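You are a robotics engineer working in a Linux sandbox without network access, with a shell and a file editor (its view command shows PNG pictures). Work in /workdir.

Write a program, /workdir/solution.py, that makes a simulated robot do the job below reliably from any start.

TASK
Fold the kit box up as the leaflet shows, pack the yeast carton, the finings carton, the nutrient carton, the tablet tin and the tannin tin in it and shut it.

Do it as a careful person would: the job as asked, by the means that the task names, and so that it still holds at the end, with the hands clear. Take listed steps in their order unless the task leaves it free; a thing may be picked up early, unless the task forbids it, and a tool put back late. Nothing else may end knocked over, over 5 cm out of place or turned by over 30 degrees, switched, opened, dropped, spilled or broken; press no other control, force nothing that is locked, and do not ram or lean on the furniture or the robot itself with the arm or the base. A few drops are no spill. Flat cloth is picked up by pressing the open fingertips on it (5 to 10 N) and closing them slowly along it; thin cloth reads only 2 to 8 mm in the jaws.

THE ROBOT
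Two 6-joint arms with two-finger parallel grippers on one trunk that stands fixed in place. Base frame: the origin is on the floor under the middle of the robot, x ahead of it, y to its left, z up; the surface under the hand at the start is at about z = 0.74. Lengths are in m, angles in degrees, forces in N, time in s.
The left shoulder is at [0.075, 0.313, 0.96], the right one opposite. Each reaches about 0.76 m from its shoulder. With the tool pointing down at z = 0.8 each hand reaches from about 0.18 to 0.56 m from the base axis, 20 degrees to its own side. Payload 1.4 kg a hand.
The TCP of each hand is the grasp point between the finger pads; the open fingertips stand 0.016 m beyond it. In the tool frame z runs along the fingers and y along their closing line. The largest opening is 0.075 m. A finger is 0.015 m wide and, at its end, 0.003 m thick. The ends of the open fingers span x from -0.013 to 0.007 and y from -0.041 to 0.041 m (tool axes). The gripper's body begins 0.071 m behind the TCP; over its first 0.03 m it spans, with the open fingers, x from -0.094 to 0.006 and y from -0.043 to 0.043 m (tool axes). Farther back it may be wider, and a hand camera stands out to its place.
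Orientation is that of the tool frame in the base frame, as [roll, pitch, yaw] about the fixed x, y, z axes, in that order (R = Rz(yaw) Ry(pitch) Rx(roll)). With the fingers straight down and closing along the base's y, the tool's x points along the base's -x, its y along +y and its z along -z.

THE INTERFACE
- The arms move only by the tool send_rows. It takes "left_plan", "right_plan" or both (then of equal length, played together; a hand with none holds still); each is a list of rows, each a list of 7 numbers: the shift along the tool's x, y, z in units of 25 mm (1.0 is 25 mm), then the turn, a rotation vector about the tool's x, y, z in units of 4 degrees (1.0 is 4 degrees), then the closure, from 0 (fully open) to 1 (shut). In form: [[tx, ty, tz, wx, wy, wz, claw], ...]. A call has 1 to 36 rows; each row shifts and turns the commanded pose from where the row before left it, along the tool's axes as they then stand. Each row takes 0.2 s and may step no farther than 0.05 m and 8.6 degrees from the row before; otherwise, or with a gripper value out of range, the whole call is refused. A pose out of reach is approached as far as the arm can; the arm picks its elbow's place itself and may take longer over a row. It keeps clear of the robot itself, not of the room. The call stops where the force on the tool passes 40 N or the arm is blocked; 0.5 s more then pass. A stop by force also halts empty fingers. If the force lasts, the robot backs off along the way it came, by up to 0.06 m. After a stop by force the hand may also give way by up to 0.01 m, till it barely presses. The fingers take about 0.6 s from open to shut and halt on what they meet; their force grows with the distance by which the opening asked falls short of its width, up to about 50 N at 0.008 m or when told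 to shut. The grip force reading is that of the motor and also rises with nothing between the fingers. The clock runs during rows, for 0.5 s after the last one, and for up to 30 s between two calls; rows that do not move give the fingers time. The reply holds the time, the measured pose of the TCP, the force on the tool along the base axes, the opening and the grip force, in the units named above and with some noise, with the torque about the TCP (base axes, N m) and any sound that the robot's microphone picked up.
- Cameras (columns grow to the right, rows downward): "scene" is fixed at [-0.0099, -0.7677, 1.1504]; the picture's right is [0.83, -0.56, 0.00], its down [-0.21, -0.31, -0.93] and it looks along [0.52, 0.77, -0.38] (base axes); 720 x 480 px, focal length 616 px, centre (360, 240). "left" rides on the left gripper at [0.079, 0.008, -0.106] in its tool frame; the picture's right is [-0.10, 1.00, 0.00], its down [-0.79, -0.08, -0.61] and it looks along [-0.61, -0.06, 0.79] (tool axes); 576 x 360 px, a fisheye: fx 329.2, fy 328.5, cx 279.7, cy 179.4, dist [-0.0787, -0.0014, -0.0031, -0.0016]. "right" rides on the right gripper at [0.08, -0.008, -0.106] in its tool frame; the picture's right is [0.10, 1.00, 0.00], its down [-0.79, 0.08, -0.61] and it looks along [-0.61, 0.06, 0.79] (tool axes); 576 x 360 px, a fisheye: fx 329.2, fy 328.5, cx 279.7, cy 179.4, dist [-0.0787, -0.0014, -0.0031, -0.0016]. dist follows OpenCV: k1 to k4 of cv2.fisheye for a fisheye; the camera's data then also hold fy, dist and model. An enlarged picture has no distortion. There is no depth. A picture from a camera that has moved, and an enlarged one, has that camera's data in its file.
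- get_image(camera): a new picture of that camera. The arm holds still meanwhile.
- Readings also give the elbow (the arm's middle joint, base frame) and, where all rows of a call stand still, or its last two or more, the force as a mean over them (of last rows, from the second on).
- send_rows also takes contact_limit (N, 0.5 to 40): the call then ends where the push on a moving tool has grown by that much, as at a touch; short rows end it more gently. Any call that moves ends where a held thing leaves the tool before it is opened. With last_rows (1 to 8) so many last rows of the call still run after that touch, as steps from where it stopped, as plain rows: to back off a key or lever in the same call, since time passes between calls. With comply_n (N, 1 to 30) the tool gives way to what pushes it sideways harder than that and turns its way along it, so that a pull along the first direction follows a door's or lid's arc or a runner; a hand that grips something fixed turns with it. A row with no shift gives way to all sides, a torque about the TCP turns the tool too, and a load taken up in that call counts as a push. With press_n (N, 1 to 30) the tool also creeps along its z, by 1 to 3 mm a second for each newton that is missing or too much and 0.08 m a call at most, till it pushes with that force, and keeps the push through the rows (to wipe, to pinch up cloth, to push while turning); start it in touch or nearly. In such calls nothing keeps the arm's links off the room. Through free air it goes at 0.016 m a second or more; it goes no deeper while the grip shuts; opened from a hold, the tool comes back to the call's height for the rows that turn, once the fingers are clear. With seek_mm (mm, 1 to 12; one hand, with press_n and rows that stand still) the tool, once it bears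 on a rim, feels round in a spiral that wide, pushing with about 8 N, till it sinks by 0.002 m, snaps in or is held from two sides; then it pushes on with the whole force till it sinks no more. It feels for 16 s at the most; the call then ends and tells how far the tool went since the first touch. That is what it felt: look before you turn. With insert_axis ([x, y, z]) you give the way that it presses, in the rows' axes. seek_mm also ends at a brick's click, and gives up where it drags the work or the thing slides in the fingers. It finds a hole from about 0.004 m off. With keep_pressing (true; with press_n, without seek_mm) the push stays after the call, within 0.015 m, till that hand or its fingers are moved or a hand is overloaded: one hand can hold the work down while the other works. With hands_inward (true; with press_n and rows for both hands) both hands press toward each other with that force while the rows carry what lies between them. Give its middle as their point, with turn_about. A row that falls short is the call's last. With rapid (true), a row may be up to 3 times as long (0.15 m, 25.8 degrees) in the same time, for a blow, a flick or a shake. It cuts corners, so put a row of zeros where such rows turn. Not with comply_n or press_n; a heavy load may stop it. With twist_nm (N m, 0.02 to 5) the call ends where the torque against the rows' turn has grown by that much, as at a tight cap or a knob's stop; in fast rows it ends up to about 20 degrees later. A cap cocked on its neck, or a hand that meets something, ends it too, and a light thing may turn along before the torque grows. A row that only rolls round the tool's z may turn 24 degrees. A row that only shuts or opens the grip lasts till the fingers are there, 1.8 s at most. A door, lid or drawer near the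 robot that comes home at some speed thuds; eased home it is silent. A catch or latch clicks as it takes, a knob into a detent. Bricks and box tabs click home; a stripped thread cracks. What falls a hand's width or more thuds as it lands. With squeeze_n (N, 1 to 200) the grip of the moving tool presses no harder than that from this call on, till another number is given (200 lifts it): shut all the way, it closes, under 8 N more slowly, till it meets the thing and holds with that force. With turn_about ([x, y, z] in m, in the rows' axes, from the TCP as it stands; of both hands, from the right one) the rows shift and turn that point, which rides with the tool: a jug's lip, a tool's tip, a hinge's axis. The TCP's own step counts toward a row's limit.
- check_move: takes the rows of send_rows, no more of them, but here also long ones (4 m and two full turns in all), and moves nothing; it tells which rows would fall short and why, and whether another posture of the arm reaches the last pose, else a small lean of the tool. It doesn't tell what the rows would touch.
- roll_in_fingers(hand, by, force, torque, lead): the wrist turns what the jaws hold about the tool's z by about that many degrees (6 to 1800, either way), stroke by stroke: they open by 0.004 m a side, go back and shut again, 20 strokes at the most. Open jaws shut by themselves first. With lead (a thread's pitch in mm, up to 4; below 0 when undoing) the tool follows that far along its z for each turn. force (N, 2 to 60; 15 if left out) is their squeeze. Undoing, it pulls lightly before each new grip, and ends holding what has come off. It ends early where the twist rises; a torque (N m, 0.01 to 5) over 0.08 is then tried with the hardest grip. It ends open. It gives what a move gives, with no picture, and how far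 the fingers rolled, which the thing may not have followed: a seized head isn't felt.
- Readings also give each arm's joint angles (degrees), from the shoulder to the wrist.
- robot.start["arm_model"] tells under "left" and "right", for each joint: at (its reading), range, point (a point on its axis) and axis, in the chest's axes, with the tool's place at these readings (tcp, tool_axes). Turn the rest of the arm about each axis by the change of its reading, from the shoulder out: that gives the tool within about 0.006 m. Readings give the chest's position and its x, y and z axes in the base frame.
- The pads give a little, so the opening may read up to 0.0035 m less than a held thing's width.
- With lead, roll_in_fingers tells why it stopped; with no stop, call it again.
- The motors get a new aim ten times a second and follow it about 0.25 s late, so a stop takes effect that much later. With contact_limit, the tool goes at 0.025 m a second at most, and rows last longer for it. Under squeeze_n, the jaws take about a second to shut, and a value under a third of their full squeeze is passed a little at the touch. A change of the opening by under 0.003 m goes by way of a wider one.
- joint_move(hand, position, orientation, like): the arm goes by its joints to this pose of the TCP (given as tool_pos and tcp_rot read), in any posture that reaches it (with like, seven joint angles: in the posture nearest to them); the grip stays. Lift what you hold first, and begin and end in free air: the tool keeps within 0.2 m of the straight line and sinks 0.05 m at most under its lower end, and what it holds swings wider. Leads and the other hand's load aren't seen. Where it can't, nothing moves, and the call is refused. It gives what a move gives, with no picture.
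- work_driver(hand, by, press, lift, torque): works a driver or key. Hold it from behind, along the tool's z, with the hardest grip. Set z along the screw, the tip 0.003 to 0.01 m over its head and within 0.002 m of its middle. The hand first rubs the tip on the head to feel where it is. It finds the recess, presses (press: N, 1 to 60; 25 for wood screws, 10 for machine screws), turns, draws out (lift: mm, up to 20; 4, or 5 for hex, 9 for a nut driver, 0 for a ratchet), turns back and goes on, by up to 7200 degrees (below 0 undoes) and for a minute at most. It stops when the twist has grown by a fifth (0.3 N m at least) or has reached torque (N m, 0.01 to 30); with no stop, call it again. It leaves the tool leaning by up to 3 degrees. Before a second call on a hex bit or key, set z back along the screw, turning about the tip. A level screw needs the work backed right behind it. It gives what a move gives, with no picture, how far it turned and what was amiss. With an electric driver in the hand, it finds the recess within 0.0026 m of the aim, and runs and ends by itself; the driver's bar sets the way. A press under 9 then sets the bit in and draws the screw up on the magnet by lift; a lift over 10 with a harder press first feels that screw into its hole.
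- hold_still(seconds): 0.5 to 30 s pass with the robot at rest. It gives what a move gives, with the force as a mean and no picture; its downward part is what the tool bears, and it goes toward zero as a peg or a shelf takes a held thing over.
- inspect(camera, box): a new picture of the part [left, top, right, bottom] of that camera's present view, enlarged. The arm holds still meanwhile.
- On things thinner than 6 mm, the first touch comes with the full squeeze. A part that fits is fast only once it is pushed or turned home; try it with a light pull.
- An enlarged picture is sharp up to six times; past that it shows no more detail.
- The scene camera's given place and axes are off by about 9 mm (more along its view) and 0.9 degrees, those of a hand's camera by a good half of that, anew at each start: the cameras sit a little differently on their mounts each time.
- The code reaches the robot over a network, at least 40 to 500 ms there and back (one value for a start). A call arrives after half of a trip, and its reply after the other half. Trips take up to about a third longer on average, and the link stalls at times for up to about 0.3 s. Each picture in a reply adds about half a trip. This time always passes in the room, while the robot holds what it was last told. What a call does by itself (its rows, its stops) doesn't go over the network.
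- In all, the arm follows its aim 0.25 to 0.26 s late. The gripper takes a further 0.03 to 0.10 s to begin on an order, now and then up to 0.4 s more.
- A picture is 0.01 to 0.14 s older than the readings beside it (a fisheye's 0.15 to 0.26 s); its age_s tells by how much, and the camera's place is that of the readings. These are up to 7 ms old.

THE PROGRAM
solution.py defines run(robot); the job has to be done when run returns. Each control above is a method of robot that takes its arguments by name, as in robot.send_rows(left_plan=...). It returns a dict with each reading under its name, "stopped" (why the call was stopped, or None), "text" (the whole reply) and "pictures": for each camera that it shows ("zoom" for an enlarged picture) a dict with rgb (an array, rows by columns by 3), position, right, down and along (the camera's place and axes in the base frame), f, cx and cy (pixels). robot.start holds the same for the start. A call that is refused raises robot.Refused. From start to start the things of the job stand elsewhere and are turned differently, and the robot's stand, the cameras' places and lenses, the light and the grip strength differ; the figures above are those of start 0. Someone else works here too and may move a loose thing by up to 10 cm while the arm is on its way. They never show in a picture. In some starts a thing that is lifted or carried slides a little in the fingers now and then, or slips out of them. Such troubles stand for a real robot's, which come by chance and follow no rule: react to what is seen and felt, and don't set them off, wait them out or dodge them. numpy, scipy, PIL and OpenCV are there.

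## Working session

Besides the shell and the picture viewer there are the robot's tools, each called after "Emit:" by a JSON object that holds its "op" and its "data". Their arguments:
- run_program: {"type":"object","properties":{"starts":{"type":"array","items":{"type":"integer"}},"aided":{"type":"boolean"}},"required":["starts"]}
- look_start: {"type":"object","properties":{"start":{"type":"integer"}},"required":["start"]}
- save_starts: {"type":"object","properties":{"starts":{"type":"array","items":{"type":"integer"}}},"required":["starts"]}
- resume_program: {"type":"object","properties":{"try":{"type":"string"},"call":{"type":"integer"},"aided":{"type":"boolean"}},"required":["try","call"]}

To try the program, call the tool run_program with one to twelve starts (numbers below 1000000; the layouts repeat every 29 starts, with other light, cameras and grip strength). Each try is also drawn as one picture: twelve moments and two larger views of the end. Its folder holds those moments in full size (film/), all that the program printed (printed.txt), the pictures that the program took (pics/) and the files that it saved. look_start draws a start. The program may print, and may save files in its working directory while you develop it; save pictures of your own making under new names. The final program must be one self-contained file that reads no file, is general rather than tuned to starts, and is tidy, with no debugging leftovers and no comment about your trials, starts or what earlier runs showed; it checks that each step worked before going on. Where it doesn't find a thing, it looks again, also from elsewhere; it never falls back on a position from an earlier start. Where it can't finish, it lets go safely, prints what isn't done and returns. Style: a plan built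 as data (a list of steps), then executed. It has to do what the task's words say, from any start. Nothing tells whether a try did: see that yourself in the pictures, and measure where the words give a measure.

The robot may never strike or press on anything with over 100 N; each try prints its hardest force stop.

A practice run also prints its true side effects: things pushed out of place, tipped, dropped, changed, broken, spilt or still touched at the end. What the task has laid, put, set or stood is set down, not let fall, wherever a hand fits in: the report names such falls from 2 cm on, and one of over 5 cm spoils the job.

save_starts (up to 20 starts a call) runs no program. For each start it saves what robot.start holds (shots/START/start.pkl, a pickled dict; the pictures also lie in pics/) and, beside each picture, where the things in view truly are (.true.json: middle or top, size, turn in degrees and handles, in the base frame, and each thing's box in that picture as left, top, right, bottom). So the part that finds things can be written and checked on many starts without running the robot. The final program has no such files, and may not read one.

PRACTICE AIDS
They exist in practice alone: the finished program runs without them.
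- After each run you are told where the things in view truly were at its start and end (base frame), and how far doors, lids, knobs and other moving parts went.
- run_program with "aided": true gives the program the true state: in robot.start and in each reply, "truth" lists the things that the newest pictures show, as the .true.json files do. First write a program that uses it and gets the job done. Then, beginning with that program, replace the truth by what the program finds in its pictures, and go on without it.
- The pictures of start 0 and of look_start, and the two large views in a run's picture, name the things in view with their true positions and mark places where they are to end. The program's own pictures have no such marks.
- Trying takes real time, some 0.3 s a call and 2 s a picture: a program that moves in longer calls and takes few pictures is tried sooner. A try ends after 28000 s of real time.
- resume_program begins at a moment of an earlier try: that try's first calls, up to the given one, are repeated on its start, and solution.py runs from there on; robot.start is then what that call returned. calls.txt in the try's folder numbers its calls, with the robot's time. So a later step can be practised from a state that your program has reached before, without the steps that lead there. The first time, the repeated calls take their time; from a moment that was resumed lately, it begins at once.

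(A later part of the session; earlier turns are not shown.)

```bash
cd /workdir/dev; cat arms.py model.py
```

```text
# ---------------------------------------------------------------- arms
TIP = 0.016            # the fingertips' ends lie this far beyond the TCP
FULL_OPENING = 0.075
MOST_LEAD = 0.115      # an aim farther than this from the hand counts as a blocked arm
FLEX = np.radians([0.02, 0.055, 0.03, 0.25, 0.2, 0.0])      # what the joints give, unseen by the motors, for each N m
LINK_MASS = (0.0, 1.2, 0.9, 0.45, 0.4, 0.8)


def read_pose(reply, side):
    rotation = Rotation.from_euler('xyz', reply[side + '_tcp_rot'], degrees=True).as_matrix()
    return pose(rotation, reply[side + '_tool_pos'])


def read_camera(picture):
    axes = np.array([picture['right'], picture['down'], picture['along']], float).T
    return pose(Rotation.from_matrix(axes).as_matrix(), picture['position'])


def hand(tip, along, camera_side):
    """Tool pose with the fingertips' middle at tip, fingers pointing along, camera toward camera_side."""
    z = unit(along)
    x = unit(np.asarray(camera_side, float) - z * np.dot(camera_side, z))
    return pose(np.array([x, np.cross(z, x), z]).T, np.asarray(tip, float) - TIP * z)


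class Way:
    """One row's goal: true tool pose, opening, and the force (base axes) to bear with at a point of the tool."""

    def __init__(self, tool, opening, force=(0, 0, 0), at=(0, 0, TIP)):
        self.tool, self.opening, self.force, self.at = tool, opening, np.array(force, float), np.array(at, float)


class Arm:
    """One arm with its errors: motor readings, joint friction and the camera's seat."""

    def __init__(self, side, start):
        self.side = side
        self.chain = Chain(start['arm_model'][side], pose(np.array(start['chest axes']).T, start['chest position']))
        self.read = self.chain.zero.copy()
        self.aim = self.read.copy()
        self.lean = np.zeros(6)          # the way each joint last moved
        self.friction = np.radians([[0.4, 1.25, 0.75, 1.1, 1.0, 0.75], [0.45, 1.3, 1.4, 1.0, 0.85, 0.85]])
        self.softness = 1 / np.array([80.0, 80.0, 80.0, 10.0, 10.0, 10.0])
        self.bearing = np.zeros(6)       # how far the aim lies beyond the goal, to bear on something
        self.errors = np.zeros(24)       # joint offsets, sag, play, camera shift, camera turn
        self.seat = inv(read_pose(start, side)) @ read_camera(start['pictures'][side])
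        self.mask = None
        self.take(start)
        self.goal = self.read.copy()
        self.asked = self.opening

    def take(self, reply):
        if self.side + '_tool_pos' not in reply:
            return
        seed = np.radians(reply[self.side + '_joint angles'])[self.chain.used]
        self.read = self.chain.solve(read_pose(reply, self.side), seed, -0.1)[0]
        self.opening = reply[self.side + '_opening']
        self.force = np.array(reply.get(self.side + '_mean force', reply[self.side + '_ft_force']))

    def gravity(self, q):
        tool, points, axes = self.chain.frames(q)
        centres = [points[1], (points[1] + points[2]) / 2, (points[2] + points[3]) / 2, points[4], points[5],
                   apply(tool, [-0.04, 0, -0.09])]
        levers = np.array(centres)[None] - points[:, None]
        moments = np.cross(levers, [0, 0, -9.81]) * (np.triu(np.ones((6, 6))) * LINK_MASS)[..., None]
        return np.einsum('jk,jk->j', axes, moments.sum(1))

    def state(self):
        return self.read.copy(), self.gravity(self.read) - (0, 6.5, 4.8, 0, 0, 0), self.lean.copy()

    @staticmethod
    def correction(state, errors):
        _, load, lean = state
        return errors[:6] + errors[6:12] * load + errors[12:18] * lean

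    def mount(self, errors=None):
        errors = self.errors if errors is None else errors
        return pose(self.seat[:3, :3] @ rot(errors[21:24]), self.seat[:3, 3] + errors[18:21])

    def joints(self, state=None, errors=None):
        if state is None:
            return self.joints(self.state()) - self.flex()
        return state[0] + self.correction(state, self.errors if errors is None else errors)

    def flex(self):
        return FLEX * (self.aim - self.read - self.drag()) / self.softness

    def tool(self, state=None, errors=None):
        return self.chain.forward(self.joints(state, errors))

    def camera(self, state=None, errors=None):
        return self.tool(state, errors) @ self.mount(errors)

    def goal_joints(self):
        return self.joints((self.goal, *self.state()[1:]))

    def solve(self, tool, seed=None, margin=0.03):
        """True joint angles for a true tool pose, and how far they miss it."""
        offset = self.errors[:6]
        chain = self.chain
        low, high = chain.low, chain.high
        chain.low, chain.high = low + offset, high + offset
        out = chain.solve(tool, self.joints() if seed is None else seed, margin)
        chain.low, chain.high = low, high
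        return out

    def drag(self):
        return np.where(self.lean > 0, self.friction[0], self.friction[1]) * self.lean

    def aims(self, ways):
        """Motor aims that take the true tool along the ways, friction and contact force allowed for."""
        q, out = self.goal_joints(), []
        for way in ways:
            q, _ = self.solve(way.tool, q)
            load = self.gravity(q) - (0, 6.5, 4.8, 0, 0, 0)
            step = q - self.correction((q, load, self.lean), self.errors) - self.goal
            self.lean = np.clip(self.lean + step / np.radians(0.12), -1, 1)
            self.goal = q - self.correction((q, load, self.lean), self.errors)
            tool, jac = self.chain.jacobian(q)
            torque = jac.T @ np.r_[way.force, np.cross(tool[:3, :3] @ way.at, way.force)]
            self.bearing = (self.softness + FLEX) * torque
            self.bearing *= min(1.0, MOST_LEAD / (np.linalg.norm(jac[:3] @ (self.bearing + self.drag())) + 1e-9))
            out.append((self.goal + self.drag() + self.bearing, way.opening))
        return out

    def rebase(self, way):
        """Take this way as the present goal; the joints rest, so their friction is as it was."""
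        lean = self.lean
        self.aims([way])
        self.lean = lean

    def row(self, aim, opening):
        step = inv(self.chain.forward(self.aim)) @ self.chain.forward(aim)
        self.aim, self.asked = aim, opening
        closure = float(np.clip(1 - opening / FULL_OPENING, 0, 1))
        return [*map(float, step[:3, 3] / 0.025), *map(float, np.degrees(rotvec(step[:3, :3])) / 4), closure]

    def learn_friction(self, moved):
        """After a move in free air: how far each joint that moved stayed behind its aim."""
        for j in np.flatnonzero((np.abs(moved) > np.radians(0.3)) & (moved * self.lean > 0) & (np.abs(self.lean) > 0.99)):
            lag = np.clip((self.aim[j] - self.read[j]) * self.lean[j], 0, np.radians(2.6))
            self.friction[int(self.lean[j] < 0), j] += 0.7 * (lag - self.friction[int(self.lean[j] < 0), j])


def between(a, b, step=0.02, angle=5.0):
    """Ways from a (left out) to b."""
    distance, turned = gap(a.tool, b.tool)
    count = max(1, int(np.ceil(max(distance / step, turned / angle, abs(a.opening - b.opening) / 0.02))))
    shift = pose(position=(0, 0, TIP))
    return [Way(blend(a.tool @ shift, b.tool @ shift, s) @ inv(shift), a.opening + (b.opening - a.opening) * s,
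                a.force + (b.force - a.force) * s, a.at + (b.at - a.at) * s)
            for s in np.arange(1, count + 1) / count]


class Mover:
    """Sends rows to the robot and keeps the arms' state."""

    def __init__(self, robot):
        self.robot = robot
        self.arms = {side: Arm(side, robot.start) for side in ('left', 'right')}

    def send(self, aims, **options):
        """aims: {arm: [(motor aim, opening)]}.  Returns why the robot stopped, or None."""
        count = max(len(v) for v in aims.values())
        aims = {arm: v + v[-1:] * (count - len(v)) for arm, v in aims.items()}
        steps, last = [], {arm: (arm.aim, arm.asked) for arm in aims}
        for k in range(count):
            parts = 1
            for arm in aims:
                distance, turned = gap(arm.chain.forward(last[arm][0]), arm.chain.forward(aims[arm][k][0]))
                parts = max(parts, int(np.ceil(max(distance / 0.044, turned / 7.8))))
            for share in np.arange(1, parts + 1) / parts:
                steps.append({arm: (last[arm][0] + (aims[arm][k][0] - last[arm][0]) * share, aims[arm][k][1])
                              for arm in aims})
            last = {arm: aims[arm][k] for arm in aims}
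        for first in range(0, len(steps), 36):
            plans = {arm.side + '_plan': [arm.row(*step[arm]) for step in steps[first:first + 36]] for arm in aims}
            reply = self.robot.send_rows(**plans, **options)
            for arm in self.arms.values():
                arm.take(reply)
            trouble = reply['stopped'] or ('out of reach' if 'out of reach' in reply['text'] else None)
            if trouble:
                for arm in self.arms.values() if 'now the measured one' in trouble else aims:
                    self.reseat(arm, reply)
                return trouble
        return None

    def reseat(self, arm, reply):
        """After a move was cut short, make the arm's present pose its aim again."""
        side = arm.side
        arm.aim, arm.goal = arm.read.copy(), arm.read.copy()
        arm.lean, arm.bearing = np.zeros((2, 6))
        if 'commanded pose is now the measured one' in (reply['stopped'] or ''):
            return
        try:
            arm.take(self.robot.joint_move(hand=side, position=reply[side + '_tool_pos'],
                                           orientation=reply[side + '_tcp_rot'], like=reply[side + '_joint angles']))
        except self.robot.Refused as refusal:
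            print('refused', refusal)

    def follow(self, arm, ways, rest=1, free=False, **options):
        before, aims = arm.read.copy(), arm.aims(ways)
        stopped = self.send({arm: aims + aims[-1:] * rest}, **options)
        if free and not stopped:
            arm.learn_friction(arm.read - before)
        return stopped

    def here(self, arm):
        return Way(arm.chain.forward(arm.goal_joints()), arm.asked)

    def line(self, arm, way, step=0.02, angle=5.0, **options):
        return self.follow(arm, between(self.here(arm), way, step, angle), **options)

    def swing(self, arm, q, opening):
        """Free move by the joints to true joint angles q."""
        start = arm.goal_joints()
        distance, turned = gap(arm.chain.forward(start), arm.chain.forward(q))
        count = int(max(np.abs(q - start).max() / np.radians(6), distance / 0.03, turned / 7)) + 1
        shares = np.r_[np.arange(1, count) / count, 1 - 0.35 / count, 1.0]
        return self.follow(arm, [Way(arm.chain.forward(start + (q - start) * s), opening) for s in shares], free=True)

    def trim(self, arm, within=0.001, rounds=2):
        """Nudge the joints that rest off their goal, till the fingertips are where they were sent."""
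        for _ in range(rounds):
            miss, before = arm.goal - arm.read, arm.read.copy()
            _, jac = arm.chain.jacobian(arm.read)
            if np.linalg.norm(jac[:3] @ miss) < within and np.abs(miss).max() < np.radians(0.7):
                return
            off = np.abs(miss) * np.maximum(np.linalg.norm(jac[:3], axis=0), 0.08) > within / 2
            onward = off & (miss * arm.lean > 0) & (np.abs(arm.lean) > 0.99)
            arm.lean = np.where(off, np.sign(miss), arm.lean)
            aim = np.where(onward, arm.aim + miss, np.where(off, arm.goal + 0.9 * arm.drag(), arm.aim))
            self.send({arm: [(aim, arm.asked)] * 2})
            arm.learn_friction((arm.read - before) * off * 3)


# ---------------------------------------------------------------- the box blank
# Box frame: origin under the middle of the floor panel, x across to a side wall,
# y from the front wall to the lid, z up.  Lengths in m, fold angles in degrees.
CARD = 0.003
SIDE_X, END_Y, EAR_Y, WALL = 0.1015, 0.0815, 0.0785, 0.049
TOP_Y, INNER_Y, INNER_END = -0.1305, -0.137, -0.1848
LID_Y, FLAP_Y, FLAP_END, WING_X = 0.1305, 0.2835, 0.3235, 0.097
SIDE_END, WING_END = 0.150, 0.137


def mirrored(half):
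    return half + [(-x, y) for x, y in half[::-1]]


def make_panels():
    """name: (parent, a point of the crease, direction away from the crease, outline)."""
    panels = {
        'floor': (None, None, None, mirrored([(SIDE_X, END_Y), (SIDE_X, -END_Y)])),
        'front': ('floor', (0, -END_Y), (0, -1), mirrored([(0.103, -END_Y), (0.103, TOP_Y)])),
        'top': ('front', (0, TOP_Y), (0, -1), mirrored([(0.099, TOP_Y), (0.099, INNER_Y)])),
        'inner': ('top', (0, INNER_Y), (0, -1), mirrored([
            (0.099, INNER_Y), (0.096, INNER_END), (0.073, INNER_END), (0.071, -0.1875),
            (0.040, -0.1875), (0.038, INNER_END)])),
        'back': ('floor', (0, END_Y), (0, 1), mirrored([(SIDE_X, LID_Y), (SIDE_X, END_Y)])),
        'lid': ('back', (0, LID_Y), (0, 1), mirrored([(WING_X, FLAP_Y), (WING_X, LID_Y)])),
        'flap': ('lid', (0, FLAP_Y), (0, 1), mirrored([(0.0795, FLAP_END), (0.0905, FLAP_Y)])),
    }
    for s, tag in ((1, '+'), (-1, '-')):
        def own(points):
            return [(s * x, y) for x, y in points][::s]
        panels['side' + tag] = ('floor', (s * SIDE_X, 0), (s, 0), own([
            (SIDE_X, EAR_Y), (SIDE_END, EAR_Y), (SIDE_END, -EAR_Y), (SIDE_X, -EAR_Y)]))
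        panels['front ear' + tag] = ('side' + tag, (s * 0.126, -EAR_Y), (0, -1), own([
            (0.1045, -EAR_Y), (0.148, -EAR_Y), (0.148, -0.119), (0.138, -0.1385), (0.1045, -0.1385)]))
        panels['back ear' + tag] = ('side' + tag, (s * 0.126, EAR_Y), (0, 1), own([
            (0.1045, 0.134), (0.138, 0.134), (0.148, 0.115), (0.148, EAR_Y), (0.1045, EAR_Y)]))
        panels['wing' + tag] = ('lid', (s * WING_X, 0.2), (s, 0), own([
            (WING_X, 0.2765), (WING_END, 0.2612), (WING_END, 0.183), (0.1275, 0.165),
            (0.1165, 0.1485), (0.104, 0.1375), (WING_X, 0.1365)]))
    return panels


PANELS = make_panels()
HINGES = [name for name in PANELS if name != 'floor']


def crease(name):
    """A point and the axis of a panel's crease, on the flat blank."""
    _, point, outward, _ = PANELS[name]
    return np.array([*point, CARD / 2]), np.cross([*outward, 0.0], UP)


def panel_frames(angles):
    """Where each panel of the flat blank has gone, in the box frame."""
    frames = {'floor': np.eye(4)}
    for name in HINGES:
        frames[name] = frames[PANELS[name][0]] @ about(*crease(name), angles[name])
    return frames


class Box:
    """What is known of the box: its place on the table and its fold angles."""

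    def __init__(self, x, y, yaw, table):
        self.place = np.array([x, y, yaw], float)
        self.table = table
        self.angles = dict.fromkeys(HINGES, 0.0)

    def frame(self, place=None):
        x, y, yaw = self.place if place is None else place
        return pose(rot([0, 0, yaw]), [x, y, self.table])

    def set_frame(self, frame):
        self.place = np.array([frame[0, 3], frame[1, 3], np.arctan2(frame[1, 0], frame[0, 0])])

    def panel(self, name, **angles):
        return self.frame() @ panel_frames({**self.angles, **angles})[name]
```

```bash
cd /workdir/dev; sed -n 262,302p steps.py; cat dbg.py exp23.py build.sh ck.sh tr.sh state.py | cut -c1-400
```

```text
            return False
        motions, cost = self.motions()
        grips = [grip for grip in grips if grip.rate(self.room)[0] > -0.05]
        if not grips:
            return False
        holds = np.array([np.minimum(grip.rate(self.room, motions), grip.rate(self.room)) for grip in grips])
        chosen = np.argmax(np.minimum(rate(motions), holds.max(0) + 0.12) - cost)
        self.robot.say('arrange', rate(np.eye(4)[None]), rate(motions[[chosen]]), (apply(motions[chosen], self.box.frame()[:3, 3]) - self.box.frame()[:3, 3]) * 1000, np.degrees(rotvec(motions[chosen][:3, :3])[2]))
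        if np.allclose(motions[chosen], np.eye(4)):
            return False
        self.slide(grips[np.argmax(holds[:, chosen])], motions[chosen])
        return True

    def take_wall(self, grip):
        arm, (above, way) = grip.arm, grip.ways[:2]
        self.travel(arm, above)
        self.mover.line(arm, way, 0.012, free=True)
        self.mover.trim(arm, 0.002)
        self.squeeze(arm, Way(way.tool, 0.0), 20)

    def leave_wall(self, arm, way):
        self.mover.follow(arm, [way], rest=4)
        self.mover.line(arm, Way(way.tool @ pose(position=(0, 0, -0.05)), way.opening), free=True)

    def slide(self, grip, motion):
        arm, mover, way = grip.arm, self.mover, grip.ways[1]
        self.make_way(Option(arm, [way, Way(motion @ way.tool, 0.03)], self.box))
        self.take_wall(grip)
        start, end = Way(lifted(way, 0.003).tool, 0.0), Way(motion @ lifted(way, 0.003).tool, 0.0)
        mover.follow(arm, [start] + between(start, end, 0.01, 3), rest=2)
        mover.trim(arm, 0.003, 1)
        self.leave_wall(arm, Way(motion @ way.tool, 0.03))
        self.box.set_frame(motion @ self.box.frame())
        self.locate(arm)

    # ---- folding a flap with one hand
    def flap_options(self, name):
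        options = []
        for arm, along, side, lean in itertools.product(self.arms, FLAPS[name][1], (1, -1), (49, 42, 35)):
            c = Crease(self.box, name, along, side)
            ways = [c.way(0, 0.06, lift=0.045), c.way(-6, 0.06), c.way(lean + 2, 0.045), c.way(lean, 0.003)]


import numpy as np, pickle, time, base64, zlib, sys
np.set_printoptions(precision=1,suppress=True,linewidth=200)
SHORT={'left side':'side-','right side':'side+','left front ear':'front ear-','right front ear':'front ear+','left back ear':'back ear-','right back ear':'back ear+','front wall':'front','wall top':'top','inner wall':'inner','back wall':'back','lid':'lid','lid flap':'flap','left lid wing':'wing-','right lid wing':'wing+'}
class Log:
    def __init__(self, robot):
        self.r=robot; self.start=robot.start; self.Refused=robot.Refused; self.items=[]; self.note={}; self.extra={}; self.mover=None; self.box=None; self.shown={}
        self.items.append(('start',{},self.strip(robot.start),{})); self.truth=robot.start.get('truth',[]); self.n=0; self.last=robot.start
    def strip(self,r):
        o={k:v for k,v in r.items() if k!='pictures'}
        o['pictures']={c:{k:v for k,v in p.items() if k!='rgb'} for c,p in r.get('pictures',{}).items()}
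        return o
    def __getattr__(self,n):
        f=getattr(self.r,n)
        def g(**kw):
            r=f(**kw); self.n+=1
            note=dict(self.note)
            if self.mover: note['arms']={s:dict(aim=a.aim.copy(),goal=a.goal.copy(),lean=a.lean.copy(),errors=a.errors.copy(),state=a.state(),camera=a.camera(),tool=a.tool(),opening=a.opening) for s,a in self.mover.arms.items()}
            if self.box: note['box']=(self.box.place.copy(),self.box.table,dict(self.box.angles))
            self.items.append((n,kw,self.strip(r),note))
            if 'truth' in r: self.truth=list({t['name']:t for t in self.truth+r['truth']}.values())
            if n=='send_rows': self.last=r
            self.trace(n,kw,r)
            if r.get('stopped') and 'left the tool' not in r['stopped']: print('  STOP',self.n,r['stopped'].split(';')[0].replace('(the readings are from after the stop)','').replace('stopped in ',''))
            return r
        return g
    def trace(self,n,kw,r):
        f=sys._getframe(2); names=[]
        while f and len(names)<2:
            if f.f_code.co_name not in ('send','follow','line','g','<lambda>','<listcomp>','swing'): names.append(f.f_code.co_name)
            f=f.f_back
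        t=f"{self.n} {names[0][:9]}"
        if n not in ('send_rows',): t+=' '+n
        if self.mover and self.box and self.truth and 'gauge' in self.extra:
            b=self.truebox(); T=self.extra['gauge']@pose(rot([0,0,b[2]]),[b[0],b[1],self.box.table])
            for s,a in self.mover.arms.items():
                if s+'_plan' in kw:
                    a.take(r); tl=inv(T)@a.tool(); p=apply(tl,[0,0,TIP])*1000; g=apply(inv(T)@self.mover.here(a).tool,[0,0,TIP])*1000; F=a.force@T[:3,:3]
                    t+=f" {s[0].upper()}({p[0]:.0f},{p[1]:.0f},{p[2]:.0f}) m({p[0]-g[0]:.0f},{p[1]-g[1]:.0f},{p[2]-g[2]:.0f}) z({np.degrees(np.arcsin(tl[0,2])):.0f},{np.degrees(np.arcsin(tl[1,2])):.0f}) F({F[0]:.0f},{F[1]:.0f},{F[2]:.0f}) o{a.opening*1000:.1f} g{r[s+'_finger_force']:.0f}"
        if self.truth:
            now=self.true(); old=self.shown
            for k in list(now)+[k for k in old if k not in now]:
                v=now.get(k,0); o=old.get(k,0)
                if (k=='box' and (o==0 or np.abs(np.array(v)-o).max()>1.1)) or (k!='box' and abs(v-o)>1.4):
                    t+=' '+k.replace('front ear','fe').replace('back ear','be')+'='+(f'{v:.0f}' if k!='box' else ','.join(f'{c:.0f}' for c in v)); old[k]=v
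            self.shown=old
        for l in r.get('text','').split('\n'):
            if any(w in l for w in ('sound','hear','click','thud')): t+=' ['+l[:60]+']'
        if r.get('stopped'): t+=' STOP '+r['stopped'][11:50]
        open('trace.txt','a').write(t+'\n')
    def say(self,*a):
        t=' '.join(f'{x:.2f}' if isinstance(x,float) else np.array2string(x,precision=2) if isinstance(x,np.ndarray) else str(x) for x in a).replace("'",''); open('trace.txt','a').write('# '+t+'\n')
    def true(self):
        o={}
        for t in self.truth:
            if t['name']=='kit box': o['box']=(*[round(c*1000) for c in t['centre']],t['yaw'],t['tilt'])
            elif t['name'][8:] in SHORT and abs(t['now'])>0.25: o[SHORT[t['name'][8:]]]=round(t['now'],1)
        return o
    def save(self):
        pickle.dump(self.items,open('log.pkl','wb'))
    def checkpoint(self,name,quiet=False,**extra):
        self.extra.update(extra)
        d=dict(arms={s:{k:v for k,v in a.__dict__.items() if k!='chain'} for s,a in self.mover.arms.items()},box=dict(self.box.__dict__),n=self.n,truth=self.truth,extra={**getattr(self,'extra',{}),**extra},start={k:v for k,v in self.items[0][2].items()})
        pickle.dump(d,open(f'ck_{name}.pkl','wb'))
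        if not quiet: print('CHECKPOINT',name,'call',self.n)
    def restore(self):
        d=pickle.loads(zlib.decompress(base64.b64decode(STATE))); self.items[0]=('start',{},d['start'],{})
        self.start=d['start']; mv=Mover(self); self.mover=mv; self.n=d['n']
        for s,a in mv.arms.items(): a.__dict__.update(d['arms'][s])
        self.box=Box(0,0,0,0); self.box.__dict__.update(d['box']); self.extra=d['extra']; box=self.box
        self.truth=list({t['name']:t for t in d['start'].get('truth',[])+d.get('truth',[])+self.truth}.values())
        return mv,self.box
    def zoom(self,centre,half=0.09):
        p=self.items[0][2]['pictures']['scene']; c=apply(inv(read_camera(p)),centre); u,v=project(p,c); h=p['f']*half/c[2]
        return self.inspect(camera='scene',box=[int(max(0,u-1.5*h)),int(max(0,v-h)),int(min(720,u+1.5*h)),int(min(480,v+h))])
    def usetruth(self):
        for t in self.truth:
            if t['name'][8:] in SHORT: self.box.angles[SHORT[t['name'][8:]]]=t['now']
    def rep(self,tag,side='right'):
        a=self.mover.arms[side]; t=apply(inv(self.box.frame())@a.tool(),[0,0,TIP]); g=apply(inv(self.box.frame())@self.mover.here(a).tool,[0,0,TIP])
        print(self.n,tag,'tip',t*1000,'miss',(t-g)*1000,'F',a.force@self.box.frame()[:3,:3],'o',round(a.opening*1000,1),self.last.get(side+'_finger_force'),str(self.true()).replace("'",''),[l for l in self.last.get('text','').split('\n') if 'sound' in l or 'hear' in l or 'click' in l] or '')
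    def ang(self,name):
        return [t['now'] for t in self.truth if SHORT.get(t['name'][8:])==name][0] if any(SHORT.get(t['name'][8:])==name for t in self.truth) else 0.0
    def truebox(self):
        t=[t for t in self.truth if t['name']=='kit box'][0]; return np.array([*t['centre'][:2],np.radians(t['yaw'])])
    def sync(self):
        """box pose and angles from the truth, in the calibrated frame"""
        t=self.truebox(); T=pose(rot([0,0,t[2]]),[t[0],t[1],self.box.table])
        if 'gauge' not in self.extra: self.extra['gauge']=self.box.frame()@inv(T)
        T=self.extra['gauge']@T; self.box.place=np.array([T[0,3],T[1,3],np.arctan2(T[1,0],T[0,0])]); self.usetruth()
        return self.box.frame()

class Aided(Job):
    def locate(self, arm=None):
        if arm is not None: self.robot.get_image(camera=arm.side)
        self.robot.sync()
        if arm is not None: self.robot.checkpoint(str(self.robot.n),quiet=True)
    def true_room(self, edge=None):
        from scipy.ndimage import distance_transform_edt
        T={t['name']:t for t in self.robot.truth}; G=self.robot.extra['gauge']; P=np.dstack([GRID,np.full(GRID.shape[:2],.74)])
        free=GRID[...,0]>edge
        goods=[t for n,t in T.items() if 'carton' in n or ' tin' in n]; yaw=np.radians(goods[0]['yaw']); R=rot([0,0,yaw]); C=np.array([t['centre'] for t in goods])@R; c=(C.min(0)+C.max(0))/2@R.T
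        self.room.things['tray']=Slab(G@pose(R,[c[0],c[1],.74]),[-.1,-.115,0],[.1,.115,.028])
        if 'kit box leaflet' in T:
            l=T['kit box leaflet']; F=G@pose(rot([0,0,np.radians(l['yaw']+90)]),[*l['centre'][:2],.74])
            self.room.things['foot']=Slab(F,[-.1,-.23,0],[.1,.23,.01]); self.room.things['leaflet']=Slab(F@pose(turn([0,1,0],35),[-.095,0,0]),[0,-.23,0],[.01,.23,.32])
        for s in self.room.things.values(): free&=s.distance(P)>0.001
        self.room.free=distance_transform_edt(free)*CELL
def run(robot):
    robot=Log(robot); mv,box=robot.restore(); job=Aided(robot,mv,box); job.true_room(.19); robot.sync(); mock=robot.r.__class__.__name__=='Mock'
    def do(f,*a,fake=None):
        ok=f(*a); print(f.__name__,a,ok,robot.n); robot.say(robot.true())
        if mock and a: 
            for t in robot.truth:
                if SHORT.get(t['name'][8:])==a[0]: t['now']=fake or 80; box.angles[a[0]]=t['now']
        if mock and f.__name__=='lift_front': box.angles['front']=22; [t.update(now=22) for t in robot.truth if t['name'].endswith('front wall')]
        return ok is not False or mock
    stages=[('tipped',[(job.fold_flap,('side+',60),60),(job.tip_blank,('side-',),14)]),
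            ('sides',[(job.fold_flap,('side-',LEAST),None),(job.fold_flap,('side+',LEAST),None)]),
            ('ears',[(job.turn_ear,(n,),None) for n in ('front ear+','front ear-','back ear-','back ear+')]),
            ('top',[(job.fold_flap,('inner',70),None)]),('lift',[(job.fold_flap,('front',16),22)]),('front',[(job.roll_front,(),None)])]
    names=[s[0] for s in stages]; done=robot.extra.get('stage')
    for name,steps in stages[names.index(FROM):names.index(UNTIL)+1]:
        if not all(do(f,*a,fake=k) for f,a,k in steps): break
        robot.checkpoint(name,stage=name)
    robot.save()
FROM,UNTIL,LEAST='ears','front',76
#!/bin/bash
# usage: build.sh [extra files]  -> ../solution.py and lib.py
cd /workdir/dev
cat kin.py model.py vision.py arms.py room.py $(ls track.py goods.py survey.py steps.py 2>/dev/null) > lib.py
[ $# -gt 0 ] && cat lib.py "$@" > ../solution.py && python3 -m py_compile ../solution.py
exit 0
#!/bin/bash
# ck.sh runs/xxx name : embed that checkpoint as state.py
python3 -c "
import zlib,base64,pickle
b=open('/workdir/$1/ck_$2.pkl','rb').read(); print('resume at call',pickle.loads(b)['n'])
open('/workdir/dev/state.py','w').write('STATE=%r\n'%base64.b64encode(zlib.compress(b)))"
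#!/bin/bash
# tr.sh run from to : compact trace
d=$(ls -d /workdir/runs/$1* | head -1)
awk -v a=${2:-0} -v b=${3:-99999} '{ if ($1!="#") n=$1+0; if (n>=a && n<=b && ($0 ~ /STOP|=|\[/ || ($2!="travel" && $2!="trim" && $2!="locate"))) print }' $d/trace.txt | sed 's/ stroke//; s/-0\([,)]\)/0\1/g; s/,74[0-9],/,/' | cut -c1-${4:-150}
STATE=b'eJzNWwlcVFUXZwcBNzJzS3HJcAEB2bUupfVSEndSS3EY3jAzwAzOIlBquGuOK1MR2WKaSpmZYir6cdFcMw3BBXHDFRAVzTZK7bvvLu/NMIyg+f1+3/z4MW/eu/fcc/5nueecO5Pl8r53lAN+TTf7mVxkulS9GV+l8AoDudKrEnkzvWFy0fGyRLOprcaYmpYZEC/X6viAVGOKQSXT6WSZZpN3vI6XazV6g84oN5izzSZXPNJsctckkiHZ5hiHueZBjgnm+eZRZr8Yxxi3uWall8k10ZCZxgtTnBQR5oULyFNnk+NAc2xs7NB/0Av/i3EwmBMWDgpUpFd5uG67ArcNqxxwvrAU/G1olQyv14Gnv7zRmdt6F3j3f3v9ofZ1ICcpyjgv9zI0
```

```bash
cd /workdir/dev; cat room.py survey.py vision.py
```

```text
# ---------------------------------------------------------------- room to move
def make_hand():
    """Points on the hand (tool frame), and the way each goes as the jaws open."""
    finger = []
    for z, back, thick in ((0.016, -0.007, 0.003), (0.0, -0.018, 0.008), (-0.015, -0.028, 0.012), (-0.03, -0.04, 0.016),
                           (-0.045, -0.06, 0.02), (-0.052, -0.094, 0.02), (-0.065, -0.094, 0.023)):
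        finger += [(x, y, z) for x in np.linspace(back, 0.007, 2 + int(-back / 0.03)) for y in (0.0, thick)]
    finger = np.array(finger)
    body = list(itertools.product(np.linspace(-0.094, 0.006, 5), (-0.043, 0, 0.043), (-0.071, -0.101)))
    body += itertools.product((0.025, 0.05, 0.075, 0.098), (-0.02, 0.02), (-0.09, -0.125))
    body += [(-0.044 + 0.034 * np.cos(a), 0.034 * np.sin(a), z) for a in np.arange(6) * np.pi / 3 for z in (-0.13, -0.165)]
    return (np.vstack([finger, finger * [1, -1, 1], body]),
            np.outer([0.5] * len(finger) + [-0.5] * len(finger) + [0.0] * len(body), [0, 1, 0]))


HAND, HAND_OPENS = make_hand()
LINKS = np.array([[1 - s, s, 0, 0] for s in (0.5, 0.75)] + [[0, 1 - s, s, 0] for s in np.linspace(0, 1, 6)]
                 + [[0, 0, 0.5, 0.5], [0, 0, 0, 1]])
CELL = 0.005
GRID = np.stack(np.meshgrid(np.arange(0.0, 0.9, CELL), np.arange(-0.8, 0.7, CELL), indexing='ij'), -1)
GIRTH = np.r_[np.zeros(len(HAND)), np.full(len(LINKS), 0.038)]


def hand_points(tool, opening):
    return apply(tool, HAND + HAND_OPENS * opening)


def footprint(box):
    """Points round the parts of the box that lie low, in the base frame."""
    points = []
    for name, frame in panel_frames(box.angles).items():
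        outline = np.c_[PANELS[name][3], np.zeros(len(PANELS[name][3]))]
        for a, b in zip(outline, np.roll(outline, 1, 0)):
            points += list(apply(frame, np.linspace(a, b, 1 + int(np.linalg.norm(b - a) / 0.03), endpoint=False)))
    return apply(box.frame(), [point for point in points if point[2] < 0.06])


class Slab:
    """A block that the arms keep clear of."""

    def __init__(self, frame, low, high):
        self.frame, self.low, self.high = frame, np.array(low, float), np.array(high, float)

    def distance(self, points):
        local = apply(inv(self.frame), points)
        outside = np.maximum(self.low - local, local - self.high)
        return np.linalg.norm(np.maximum(outside, 0), axis=-1) + np.minimum(outside.max(-1), 0)


def panel_slabs(box, skip=(), low=False):
    """The panels that stand up from the table; with low, the flat ones too."""
    slabs = []
    for name, frame in panel_frames(box.angles).items():
        outline = np.array(PANELS[name][3])
        if name not in skip and (low or apply(frame, np.c_[outline, np.zeros(len(outline))])[:, 2].max() > 0.008):
            slabs.append(Slab(box.frame() @ frame, [*outline.min(0), -0.002], [*outline.max(0), CARD + 0.002]))
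    return slabs


class Room:
    """What is in the arms' way."""

    def __init__(self):
        self.board = Slab(np.eye(4), [-0.3, -0.455, 0.825], [0.155, 0.455, 0.882])      # the robot's shoulder board
        self.things = {}
        self.free = np.zeros(GRID.shape[:2])      # distance from each point of the table to the nearest thing or edge

    def margin(self, points):
        cells = np.round((points[..., :2] - GRID[0, 0]) / CELL).astype(int)
        return self.free[np.clip(cells[..., 0], 0, len(GRID) - 1), np.clip(cells[..., 1], 0, GRID.shape[1] - 1)]

    @staticmethod
    def postures(arm, ways, motions=np.eye(4)[None]):
        """For each motion of each way: how far the joints keep from their ends (radians), and points on the arm."""
        tools = (motions[:, None] @ np.array([way.tool for way in ways])).reshape(-1, 4, 4)
        q, spare, joints = arm.chain.inverse(tools)
        q = q - arm.errors[:6]
        free = np.minimum(np.minimum(q - arm.chain.low, arm.chain.high - q).min(1) - 0.03, 8 * (spare - 0.008))
        local = np.tile(HAND + HAND_OPENS * np.array([way.opening for way in ways])[:, None, None], (len(motions), 1, 1))
        return free, np.concatenate([local @ tools[:, :3, :3].transpose(0, 2, 1) + tools[:, None, :3, 3], LINKS @ joints], 1)

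    @staticmethod
    def apart(points, others):
        """Ease of two arms beside each other."""
        tree = [cKDTree(others[:, part].reshape(-1, 3)) for part in (GIRTH == 0, GIRTH > 0)]
        least = min((tree[0].query(points)[0] - GIRTH).min(), (tree[1].query(points)[0] - GIRTH - GIRTH.max()).min())
        return 10 * (least - 0.025)

    def ease(self, arm, ways, motions=np.eye(4)[None]):
        """Above 0 where the arm can follow the ways, so moved, with room to spare; 0.1 is about 6 degrees or 1 cm."""
        free, points = self.postures(arm, ways, motions)
        points = points[free > -0.3]
        hands = points[:, GIRTH == 0]
        foot = np.linalg.norm(hands[..., :2] - arm.chain.points[0, :2], axis=-1) - 0.075
        rooms = [np.where(hands[..., 2] > self.board.high[2], foot, 1.0), self.board.distance(hands) - 0.012]
        rooms += [slab.distance(points) - GIRTH - 0.012 for slab in self.things.values()]
        free[free > -0.3] = np.minimum(free[free > -0.3], 10 * np.hstack(rooms).min(1))
        return free.reshape(len(motions), -1).min(1)


# ---------------------------------------------------------------- calibration
SIGHT = unit([-0.45, 0, 0.89])       # a free line of sight of the hand's camera, over the fingertips
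STAND = np.array([[-0.3, -0.455, 0.825], [0.155, 0.455, 0.882]])      # the robot's own shoulder board
ERROR_SPREAD = np.r_[[0.04] * 6, np.radians([1e-3, 0.1, 0.08, 0.3, 0.3, 0.01]), np.radians([0.15] + [0.08] * 5),
                     [0.005] * 3, [0.006] * 3]
ERROR_PRIOR = np.r_[[0.0] * 6, np.radians([0, 0.05, 0.03, 0.3, 0.2, 0]), np.radians([-0.2] + [-0.08] * 5), [0.0] * 6]


def stand_clearance(arm, points):
    """Distance of the hand from the robot's shoulder board and from its own arm's foot."""
    board = np.linalg.norm(np.maximum(0, np.maximum(STAND[0] - points, points - STAND[1])), axis=1)
    foot = np.linalg.norm(points[:, :2] - arm.chain.points[0, :2], axis=1) - 0.06
    return min(board.min(), np.where(points[:, 2] > STAND[1, 2], foot, 1.0).min())


def beyond_box(box, points):
    """How far points reach past the flat blank's far side, toward the leaflet that leans back there."""
    local = apply(inv(box.frame()), points)
    far = np.sign(np.cos(box.place[2]))
    return (far * local[:, 0] - SIDE_END - 0.35 * local[:, 2]).max()


class Survey:
    """Finds the arms' errors and the blank's place together, from many pictures of the flat blank."""

    def __init__(self, mover, box):
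        self.mover, self.box = mover, box
        self.views, self.tips, self.pictures = [], {}, {}
        self.table = box.table

    def poses(self, arm, count):
        """Reachable, safe and widely different joint poses from which the hand's camera sees the blank."""
        random = np.random.default_rng(0)
        base, found = arm.chain.points[0], []
        for _ in range(900):
            target = apply(self.box.frame(), [random.uniform(-0.06, 0.06), random.uniform(-0.12, 0.22), 0])
            outward = unit(np.r_[target[:2] - base[:2], 0])
            tool = hand(np.zeros(3), np.r_[random.uniform(-0.55, 0.55, 2), -1], turn(UP, random.uniform(-105, 105)) @ -outward)
            sight = tool[:3, :3] @ SIGHT
            tool[:3, 3] = target - sight * random.uniform(0.22, 0.36) - tool[:3, :3] @ arm.seat[:3, 3]
            if sight[2] > -0.62:
                continue
            points = hand_points(tool, FULL_OPENING)
            if points[:, 2].min() < self.table + 0.075 or beyond_box(self.box, points) > 0 \
                    or stand_clearance(arm, points) < 0.05:
                continue
            q, miss = arm.solve(tool, seed_for(arm, tool), 0.12)
            if miss < 1e-3:
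                found.append(q)
            if len(found) >= 70:
                break
        chosen = [arm.joints()]
        while found and len(chosen) <= count:
            apart = [min(np.linalg.norm((q - c) * [1.5, 1, 1, 1, 1.5, 0.6]) for c in chosen) for q in found]
            chosen.append(found.pop(int(np.argmax(apart))))
        order = [chosen.pop(0)]
        while chosen:
            order.append(chosen.pop(int(np.argmin([np.abs(q - order[-1]).max() for q in chosen]))))
        return order[1:]

    def match(self, arm, state, picture, reach):
        _, seen = match_flat(picture, inv(self.box.frame()) @ arm.camera(state), reach)
        if seen is not None and seen[3].sum() > 16:
            self.views.append((arm, state, seen))

    def settle(self, arm):
        """Fit, and leave out the views that do not agree with the rest."""
        while True:
            self.adjust(arm)
            own, scatter = [view for view in self.views if view[0] is arm], self.scatter(arm)
            if len(own) < 3 or max(scatter) < 0.002:
                return len(own)
            self.views = [view for view in self.views if view is not own[int(np.argmax(scatter))]]

    def review(self, arm):
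        """Match all of an arm's pictures again, now that its errors are known."""
        self.views = [view for view in self.views if view[0] is not arm]
        for state, picture in self.pictures[arm]:
            self.match(arm, state, picture, 0.012)
        return self.settle(arm)

    def look(self, arm):
        picture = self.mover.robot.get_image(camera=arm.side)['pictures'][arm.side]
        self.pictures.setdefault(arm, []).append((arm.state(), picture))
        self.match(arm, arm.state(), picture, 0.036 if sum(view[0] is arm for view in self.views) < 4 else 0.016)
        if len(self.tips.get(arm, [])) < 2:
            zoom = self.mover.robot.inspect(camera=arm.side, box=[140, 40, 420, 260])['pictures']['zoom']
            tips = fingertip_rays(zoom, arm.mount(), arm.opening)
            if tips is not None:
                self.tips.setdefault(arm, []).append((tips, arm.opening))
        self.settle(arm)

    def adjust(self, *arms):
        """Least squares over these arms' errors, and over the blank's place if the right arm is among them."""
        free_box = any(arm.side == 'right' for arm in arms)
        views = [view for view in self.views if view[0] in arms]
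        spread = np.r_[np.tile(ERROR_SPREAD, len(arms)), [0.05, 0.05, 0.2, 0.002] if free_box else []]
        prior = np.r_[np.tile(ERROR_PRIOR, len(arms)), [*self.box.place, self.table] if free_box else []]
        now = np.r_[np.concatenate([arm.errors for arm in arms]), [*self.box.place, self.box.table] if free_box else []]

        def misses(x):
            errors = {arm: x[24 * k:24 * k + 24] for k, arm in enumerate(arms)}
            to_box = inv(pose(rot([0, 0, x[-2]]), [x[-4], x[-3], x[-1]]) if free_box else self.box.frame())
            parts = [seen[3] * edge_misses(seen, to_box @ arm.camera(state, errors[arm])) * 1000
                     for arm, state, seen in views]
            parts = [part / (1 + (part / 2.0) ** 2) ** 0.25 * 0.5 for part in parts]
            for arm in arms:
                for tips, opening in self.tips.get(arm, []):
                    corners = apply(inv(arm.mount(errors[arm])), fingertip_corners(opening))
                    parts.append(np.cross(tips, corners).ravel() / 0.0004)
            return np.concatenate(parts + [(x - prior) / spread])

        x = least_squares(misses, now, x_scale=spread, max_nfev=8).x
        for k, arm in enumerate(arms):
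            arm.errors = x[24 * k:24 * k + 24]
        if free_box:
            self.box.place, self.box.table = x[-4:-1], x[-1]

    def scatter(self, arm):
        """Root mean square miss (m) of each of the arm's views."""
        return [np.sqrt(np.mean(edge_misses(seen, inv(self.box.frame()) @ arm.camera(state)) ** 2))
                for owner, state, seen in self.views if owner is arm]


def seed_for(arm, tool):
    return arm.chain.inverse(tool[None])[0][0]


# ---------------------------------------------------------------- pictures
def project(picture, points):
    """Pixels of points given in the camera's frame."""
    x, y, z = points[..., 0], points[..., 1], points[..., 2]
    if picture.get('dist') is not None:
        radius = np.hypot(x, y) + 1e-12
        angle = np.arctan2(radius, z)
        k, square = picture['dist'], angle * angle
        scale = angle * (1 + square * (k[0] + square * (k[1] + square * (k[2] + square * k[3])))) / radius
        scale = np.where(angle > 1.2, 1e4, scale)
    else:
        scale = 1 / np.maximum(z, 1e-5)
    return np.stack([picture['cx'] + picture['f'] * x * scale,
                     picture['cy'] + picture.get('fy', picture['f']) * y * scale], -1)


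def rays(picture, pixels):
    """Unit rays, in the camera's frame, through pixels."""
    pixels = np.asarray(pixels, float)
    x = (pixels[..., 0] - picture['cx']) / picture['f']
    y = (pixels[..., 1] - picture['cy']) / picture.get('fy', picture['f'])
    radius = np.hypot(x, y) + 1e-12
    if picture.get('dist') is not None:
        grid, k = np.linspace(0, 1.35, 400), picture['dist']
        angle = np.interp(radius, grid * np.polyval([k[3], k[2], k[1], k[0], 1], grid ** 2), grid)
    else:
        angle = np.arctan(radius)
    return np.stack([x / radius * np.sin(angle), y / radius * np.sin(angle), np.cos(angle)], -1)


def sample(image, pixels):
    flat = np.clip(pixels.reshape(-1, pixels.shape[-2], 2) - 0.5, -1e4, 1e4).astype(np.float32)
    out = cv2.remap(image, flat[..., 0], flat[..., 1], cv2.INTER_LINEAR)
    return out.reshape(pixels.shape[:-1] + image.shape[2:])


def channels(picture):
    """Per pixel: log brightness, redness (card is redder than the table), and whether it may be card or table."""
    logs = np.log(cv2.GaussianBlur(picture['rgb'].astype(np.float32), (0, 0), 0.6) + 2)
    light, warmth = logs.mean(2), logs[..., 0] - logs[..., 2]
    redness = logs[..., 0] + 0.45 * logs[..., 2] - 1.45 * logs[..., 1]
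    bright = light > np.percentile(light, 60)
    other = (light < np.percentile(light, 80) - 0.5) & (warmth < np.median(warmth[bright]) - 0.2)
    other |= light < np.percentile(light, 80) - 1.7
    other = cv2.morphologyEx(other.astype(np.uint8), cv2.MORPH_OPEN, np.ones((7, 7), np.uint8))
    other = cv2.dilate(other, np.ones((7, 7), np.uint8))
    return np.dstack([light, redness, 1 - other.astype(np.float32)])


def make_edges():
    """Short pieces of the cut edges and creases: panel, middle, direction, outward normal, length, is a crease."""
    pieces = []
    for name, (parent, _, _, outline) in PANELS.items():
        for a, b in zip(np.array(outline), np.array(outline[1:] + outline[:1])):
            length = np.linalg.norm(b - a)
            if length < 0.018:
                continue
            along = (b - a) / length
            outward = np.array([-along[1], along[0]])
            count = max(1, round(length / 0.026))
            for k in range(count):
                middle = a + along * length * (k + 0.5) / count
                beyond = [other for other in PANELS if other != name and cv2.pointPolygonTest(
                    np.float32(PANELS[other][3]), tuple(middle + 0.0007 * outward), False) > 0]
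                if not beyond or beyond[0] == parent:
                    pieces.append((name, [*middle, CARD / 2], [*along, 0], [*outward, 0], length / count, bool(beyond)))
    return [np.array(column) for column in zip(*pieces)]


EDGE_PANEL, EDGE_MIDDLE, EDGE_ALONG, EDGE_OUT, EDGE_LENGTH, EDGE_CREASE = make_edges()
STEP = 0.0005


def flat_profiles(picture, image, camera, reach):
    """How much each edge piece of the flat blank shows at offsets up to reach; camera in the box frame."""
    slit = ~EDGE_CREASE & (np.abs(np.abs(EDGE_MIDDLE[:, 0]) - 0.103) < 0.0025) & (np.abs(EDGE_MIDDLE[:, 1]) < 0.135)
    use = np.flatnonzero(~slit & ~np.isin(EDGE_PANEL, ('top', 'inner')) | ~EDGE_CREASE & (EDGE_PANEL == 'inner'))
    middle, along, outward, folds = EDGE_MIDDLE[use].copy(), EDGE_ALONG[use], EDGE_OUT[use], EDGE_CREASE[use]
    toward = camera[:3, 3] - middle
    facing = ~folds & ((toward * outward).sum(1) / toward[:, 2] * CARD > 0.0008)
    middle[~facing, 2] = CARD
    offsets = np.arange(-reach - 0.004, reach + 0.0041, STEP)
    points = (middle[:, None, None] + offsets[None, None, :, None] * outward[:, None, None]
              + (np.linspace(-0.45, 0.45, 16)[None, :] * EDGE_LENGTH[use, None])[..., None, None] * along[:, None, None])
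    values = sample(image, project(picture, apply(inv(camera), points)))
    light, redness = values[..., 0].mean(1), values[..., 1].mean(1)
    clear = minimum_filter1d(values[..., 2].min(1), 15, axis=1) > 0.99
    rim = -gaussian_filter1d(redness, 2.0, order=1) * 250
    fold = gaussian_filter1d(320 * light - 400 * redness, 2.5, order=2)
    cut = gaussian_filter1d(light, 2.0, order=2) * 67
    answer = np.where(folds[:, None], fold, np.where(facing[:, None], cut, rim)) * clear
    return middle, along, outward, offsets, answer


def peaks(offsets, answer, reach, least=0.3):
    """The best offset of each profile and its weight (0 where there is none)."""
    best = np.argmax(answer * (1 - 0.5 * (offsets / (reach + 0.001)) ** 2) * (np.abs(offsets) <= reach), 1)
    best = np.clip(best, 1, len(offsets) - 2)
    before, top, after = (answer[np.arange(len(best)), best + k] for k in (-1, 0, 1))
    good = (top > least) & (top >= before) & (top >= after) & (before != 0) & (after != 0)
    bend = np.minimum(before - 2 * top + after, -1e-9)
    return offsets[best] + STEP * np.clip(0.5 * (before - after) / bend, -1, 1), np.minimum(top, 1.0) * good


def edge_misses(seen, camera):
    """Distance (m) of each ray from the edge that it was matched with."""
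    middle, along, ray, _ = seen
    across = np.cross(along, ray @ camera[:3, :3].T)
    return ((middle - camera[:3, 3]) * across).sum(1) / np.linalg.norm(across, axis=1)


def nudged(frame, change):
    return pose(rot(change[3:]) @ frame[:3, :3], frame[:3, 3] + change[:3])


def match_flat(picture, camera, reach):
    """Fit the camera (box frame) to the flat blank.  Returns it and the edge pieces that agree."""
    image = channels(picture)
    middle, _, outward, offsets, answer = flat_profiles(picture, image, camera, reach + 0.012)
    shown = np.flatnonzero(answer.any(1))
    if len(shown) < 12:
        return camera, None
    answer = gaussian_filter1d(np.clip(answer, 0, 1), 3)
    centre = middle[shown].mean(0)
    lever = middle - centre
    grid = np.arange(-reach, reach + 1e-6, 0.002)
    shifts = np.stack(np.meshgrid(grid, grid), -1).reshape(-1, 2)
    best = (-1.0, None, None)
    for yaw, scale in itertools.product(np.linspace(-3, 3, 9) * reach, np.array([-1.2, 0, 1.2]) * reach):
        moved = (yaw * np.cross(lever, outward)[:, 2] + scale * (lever * outward).sum(1))[shown, None]
        index = np.clip(np.round((moved + outward[shown, :2] @ shifts.T - offsets[0]) / STEP), 0, len(offsets) - 1)
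        score = answer[shown[:, None], index.astype(int)].sum(0)
        if score.max() > best[0]:
            best = (score.max(), shifts[score.argmax()], yaw)
    camera = inv(pose(position=[*best[1], 0]) @ about(centre, UP, np.degrees(best[2]))) @ camera
    for span in (0.010, 0.007, 0.005, 0.003, 0.003):
        middle, along, outward, offsets, answer = flat_profiles(picture, image, camera, span)
        offset, weight = peaks(offsets, answer, span)
        ray = apply(inv(camera), middle + offset[:, None] * outward)
        seen = [part[weight > 0] for part in (middle, along, ray, weight)]
        if len(seen[0]) < 12:
            return camera, None
        fit = least_squares(lambda x: np.r_[seen[3] * edge_misses(seen, nudged(camera, x)) * 1000, x[:3] / 0.03, x[3:] / 0.1],
                            np.zeros(6), loss='cauchy', f_scale=span * 200, x_scale=[1, 1, 1, 4, 4, 4])
        camera = nudged(camera, fit.x)
    agree = np.abs(edge_misses(seen, camera)) < 0.0015
    return camera, [part[agree] for part in seen]


def table_grid(step):
    return np.stack(np.meshgrid(np.arange(0.0, 0.9, step), np.arange(-0.8, 0.7, step), indexing='ij'), -1)


def blank_candidates(views, table, count=4):
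    """Likely places (x, y, yaw) of the flat blank; views are (picture, camera pose)."""
    step = 0.006
    grid = table_grid(step)
    points = np.dstack([grid, np.full(grid.shape[:2], table + CARD)])
    total = np.zeros(grid.shape[:2], np.float32)
    for picture, camera in views:
        values = sample(cv2.GaussianBlur(channels(picture), (0, 0), 1.2), project(picture, apply(inv(camera), points)))
        clear = (values[..., 2] > 0.99).astype(np.float32)
        if clear.sum() < 500:
            continue
        redness = values[..., 1] - np.median(values[..., 1][clear > 0])
        clear *= np.abs(redness) < 0.09
        around = cv2.GaussianBlur(redness * clear, (0, 0), 9) / (cv2.GaussianBlur(clear, (0, 0), 9) + 1e-6)
        total += np.clip(redness - around, -0.02, 0.02) * clear
    found = []
    for yaw in np.radians(np.arange(0, 360, 4)):
        shape = np.zeros((141, 141), np.uint8)
        for _, _, _, outline in PANELS.values():
            corners = np.array(outline) @ rot([0, 0, yaw])[:2, :2].T / step + 70
            cv2.fillPoly(shape, [np.int32(np.round(corners[:, ::-1] * 8))], 1, shift=3)
        shape = shape.astype(np.float32)
        score = cv2.filter2D(total, -1, cv2.GaussianBlur(shape, (0, 0), 1) - cv2.GaussianBlur(shape, (0, 0), 7),
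                             borderType=cv2.BORDER_CONSTANT)
        at = np.unravel_index(score.argmax(), score.shape)
        found.append((score.max(), np.array([*grid[at], yaw])))
    chosen = []
    for _, place in sorted(found, key=lambda f: -f[0]):
        if all(np.cos(place[2] - other[2]) < 0.96 or np.linalg.norm(place[:2] - other[:2]) > 0.05 for other in chosen):
            chosen.append(place)
    return chosen[:count]


def fingertip_rays(picture, mount, opening):
    """Rays to the two fingertips' corners in an enlarged hand picture, or None if they do not stand out."""
    grey = cv2.GaussianBlur(picture['rgb'].astype(np.float32).mean(2), (0, 0), 0.8)
    found = []
    for expected in project(picture, apply(inv(mount), fingertip_corners(opening))):
        span = int(picture['f'] * 0.13)
        left, top = max(0, int(expected[0]) - span), max(0, int(expected[1]) - span)
        window = grey[top:top + 2 * span, left:left + 2 * span]
        dark, light = np.percentile(window, 4), np.median(window[:span // 2])
        if light < 1.6 * dark + 8:
            return None
        _, labels, stats, _ = cv2.connectedComponentsWithStats(cv2.morphologyEx(
            (window < 0.55 * dark + 0.45 * light).astype(np.uint8), cv2.MORPH_OPEN, np.ones((3, 3), np.uint8)))
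        rows, columns = np.nonzero(labels == 1 + np.argmax(stats[1:, 4]))
        end = rows <= rows.min() + picture['f'] * 0.011
        if rows.min() < 2 or np.ptp(columns[end]) > picture['f'] * 0.04:
            return None
        found.append([left + columns[end].mean() + 0.5, top + rows.min()])
    return rays(picture, found)


def fingertip_corners(opening):
    return np.array([[0.006, s * (opening / 2 + 0.002), 0.0155] for s in (-1, 1)])
```

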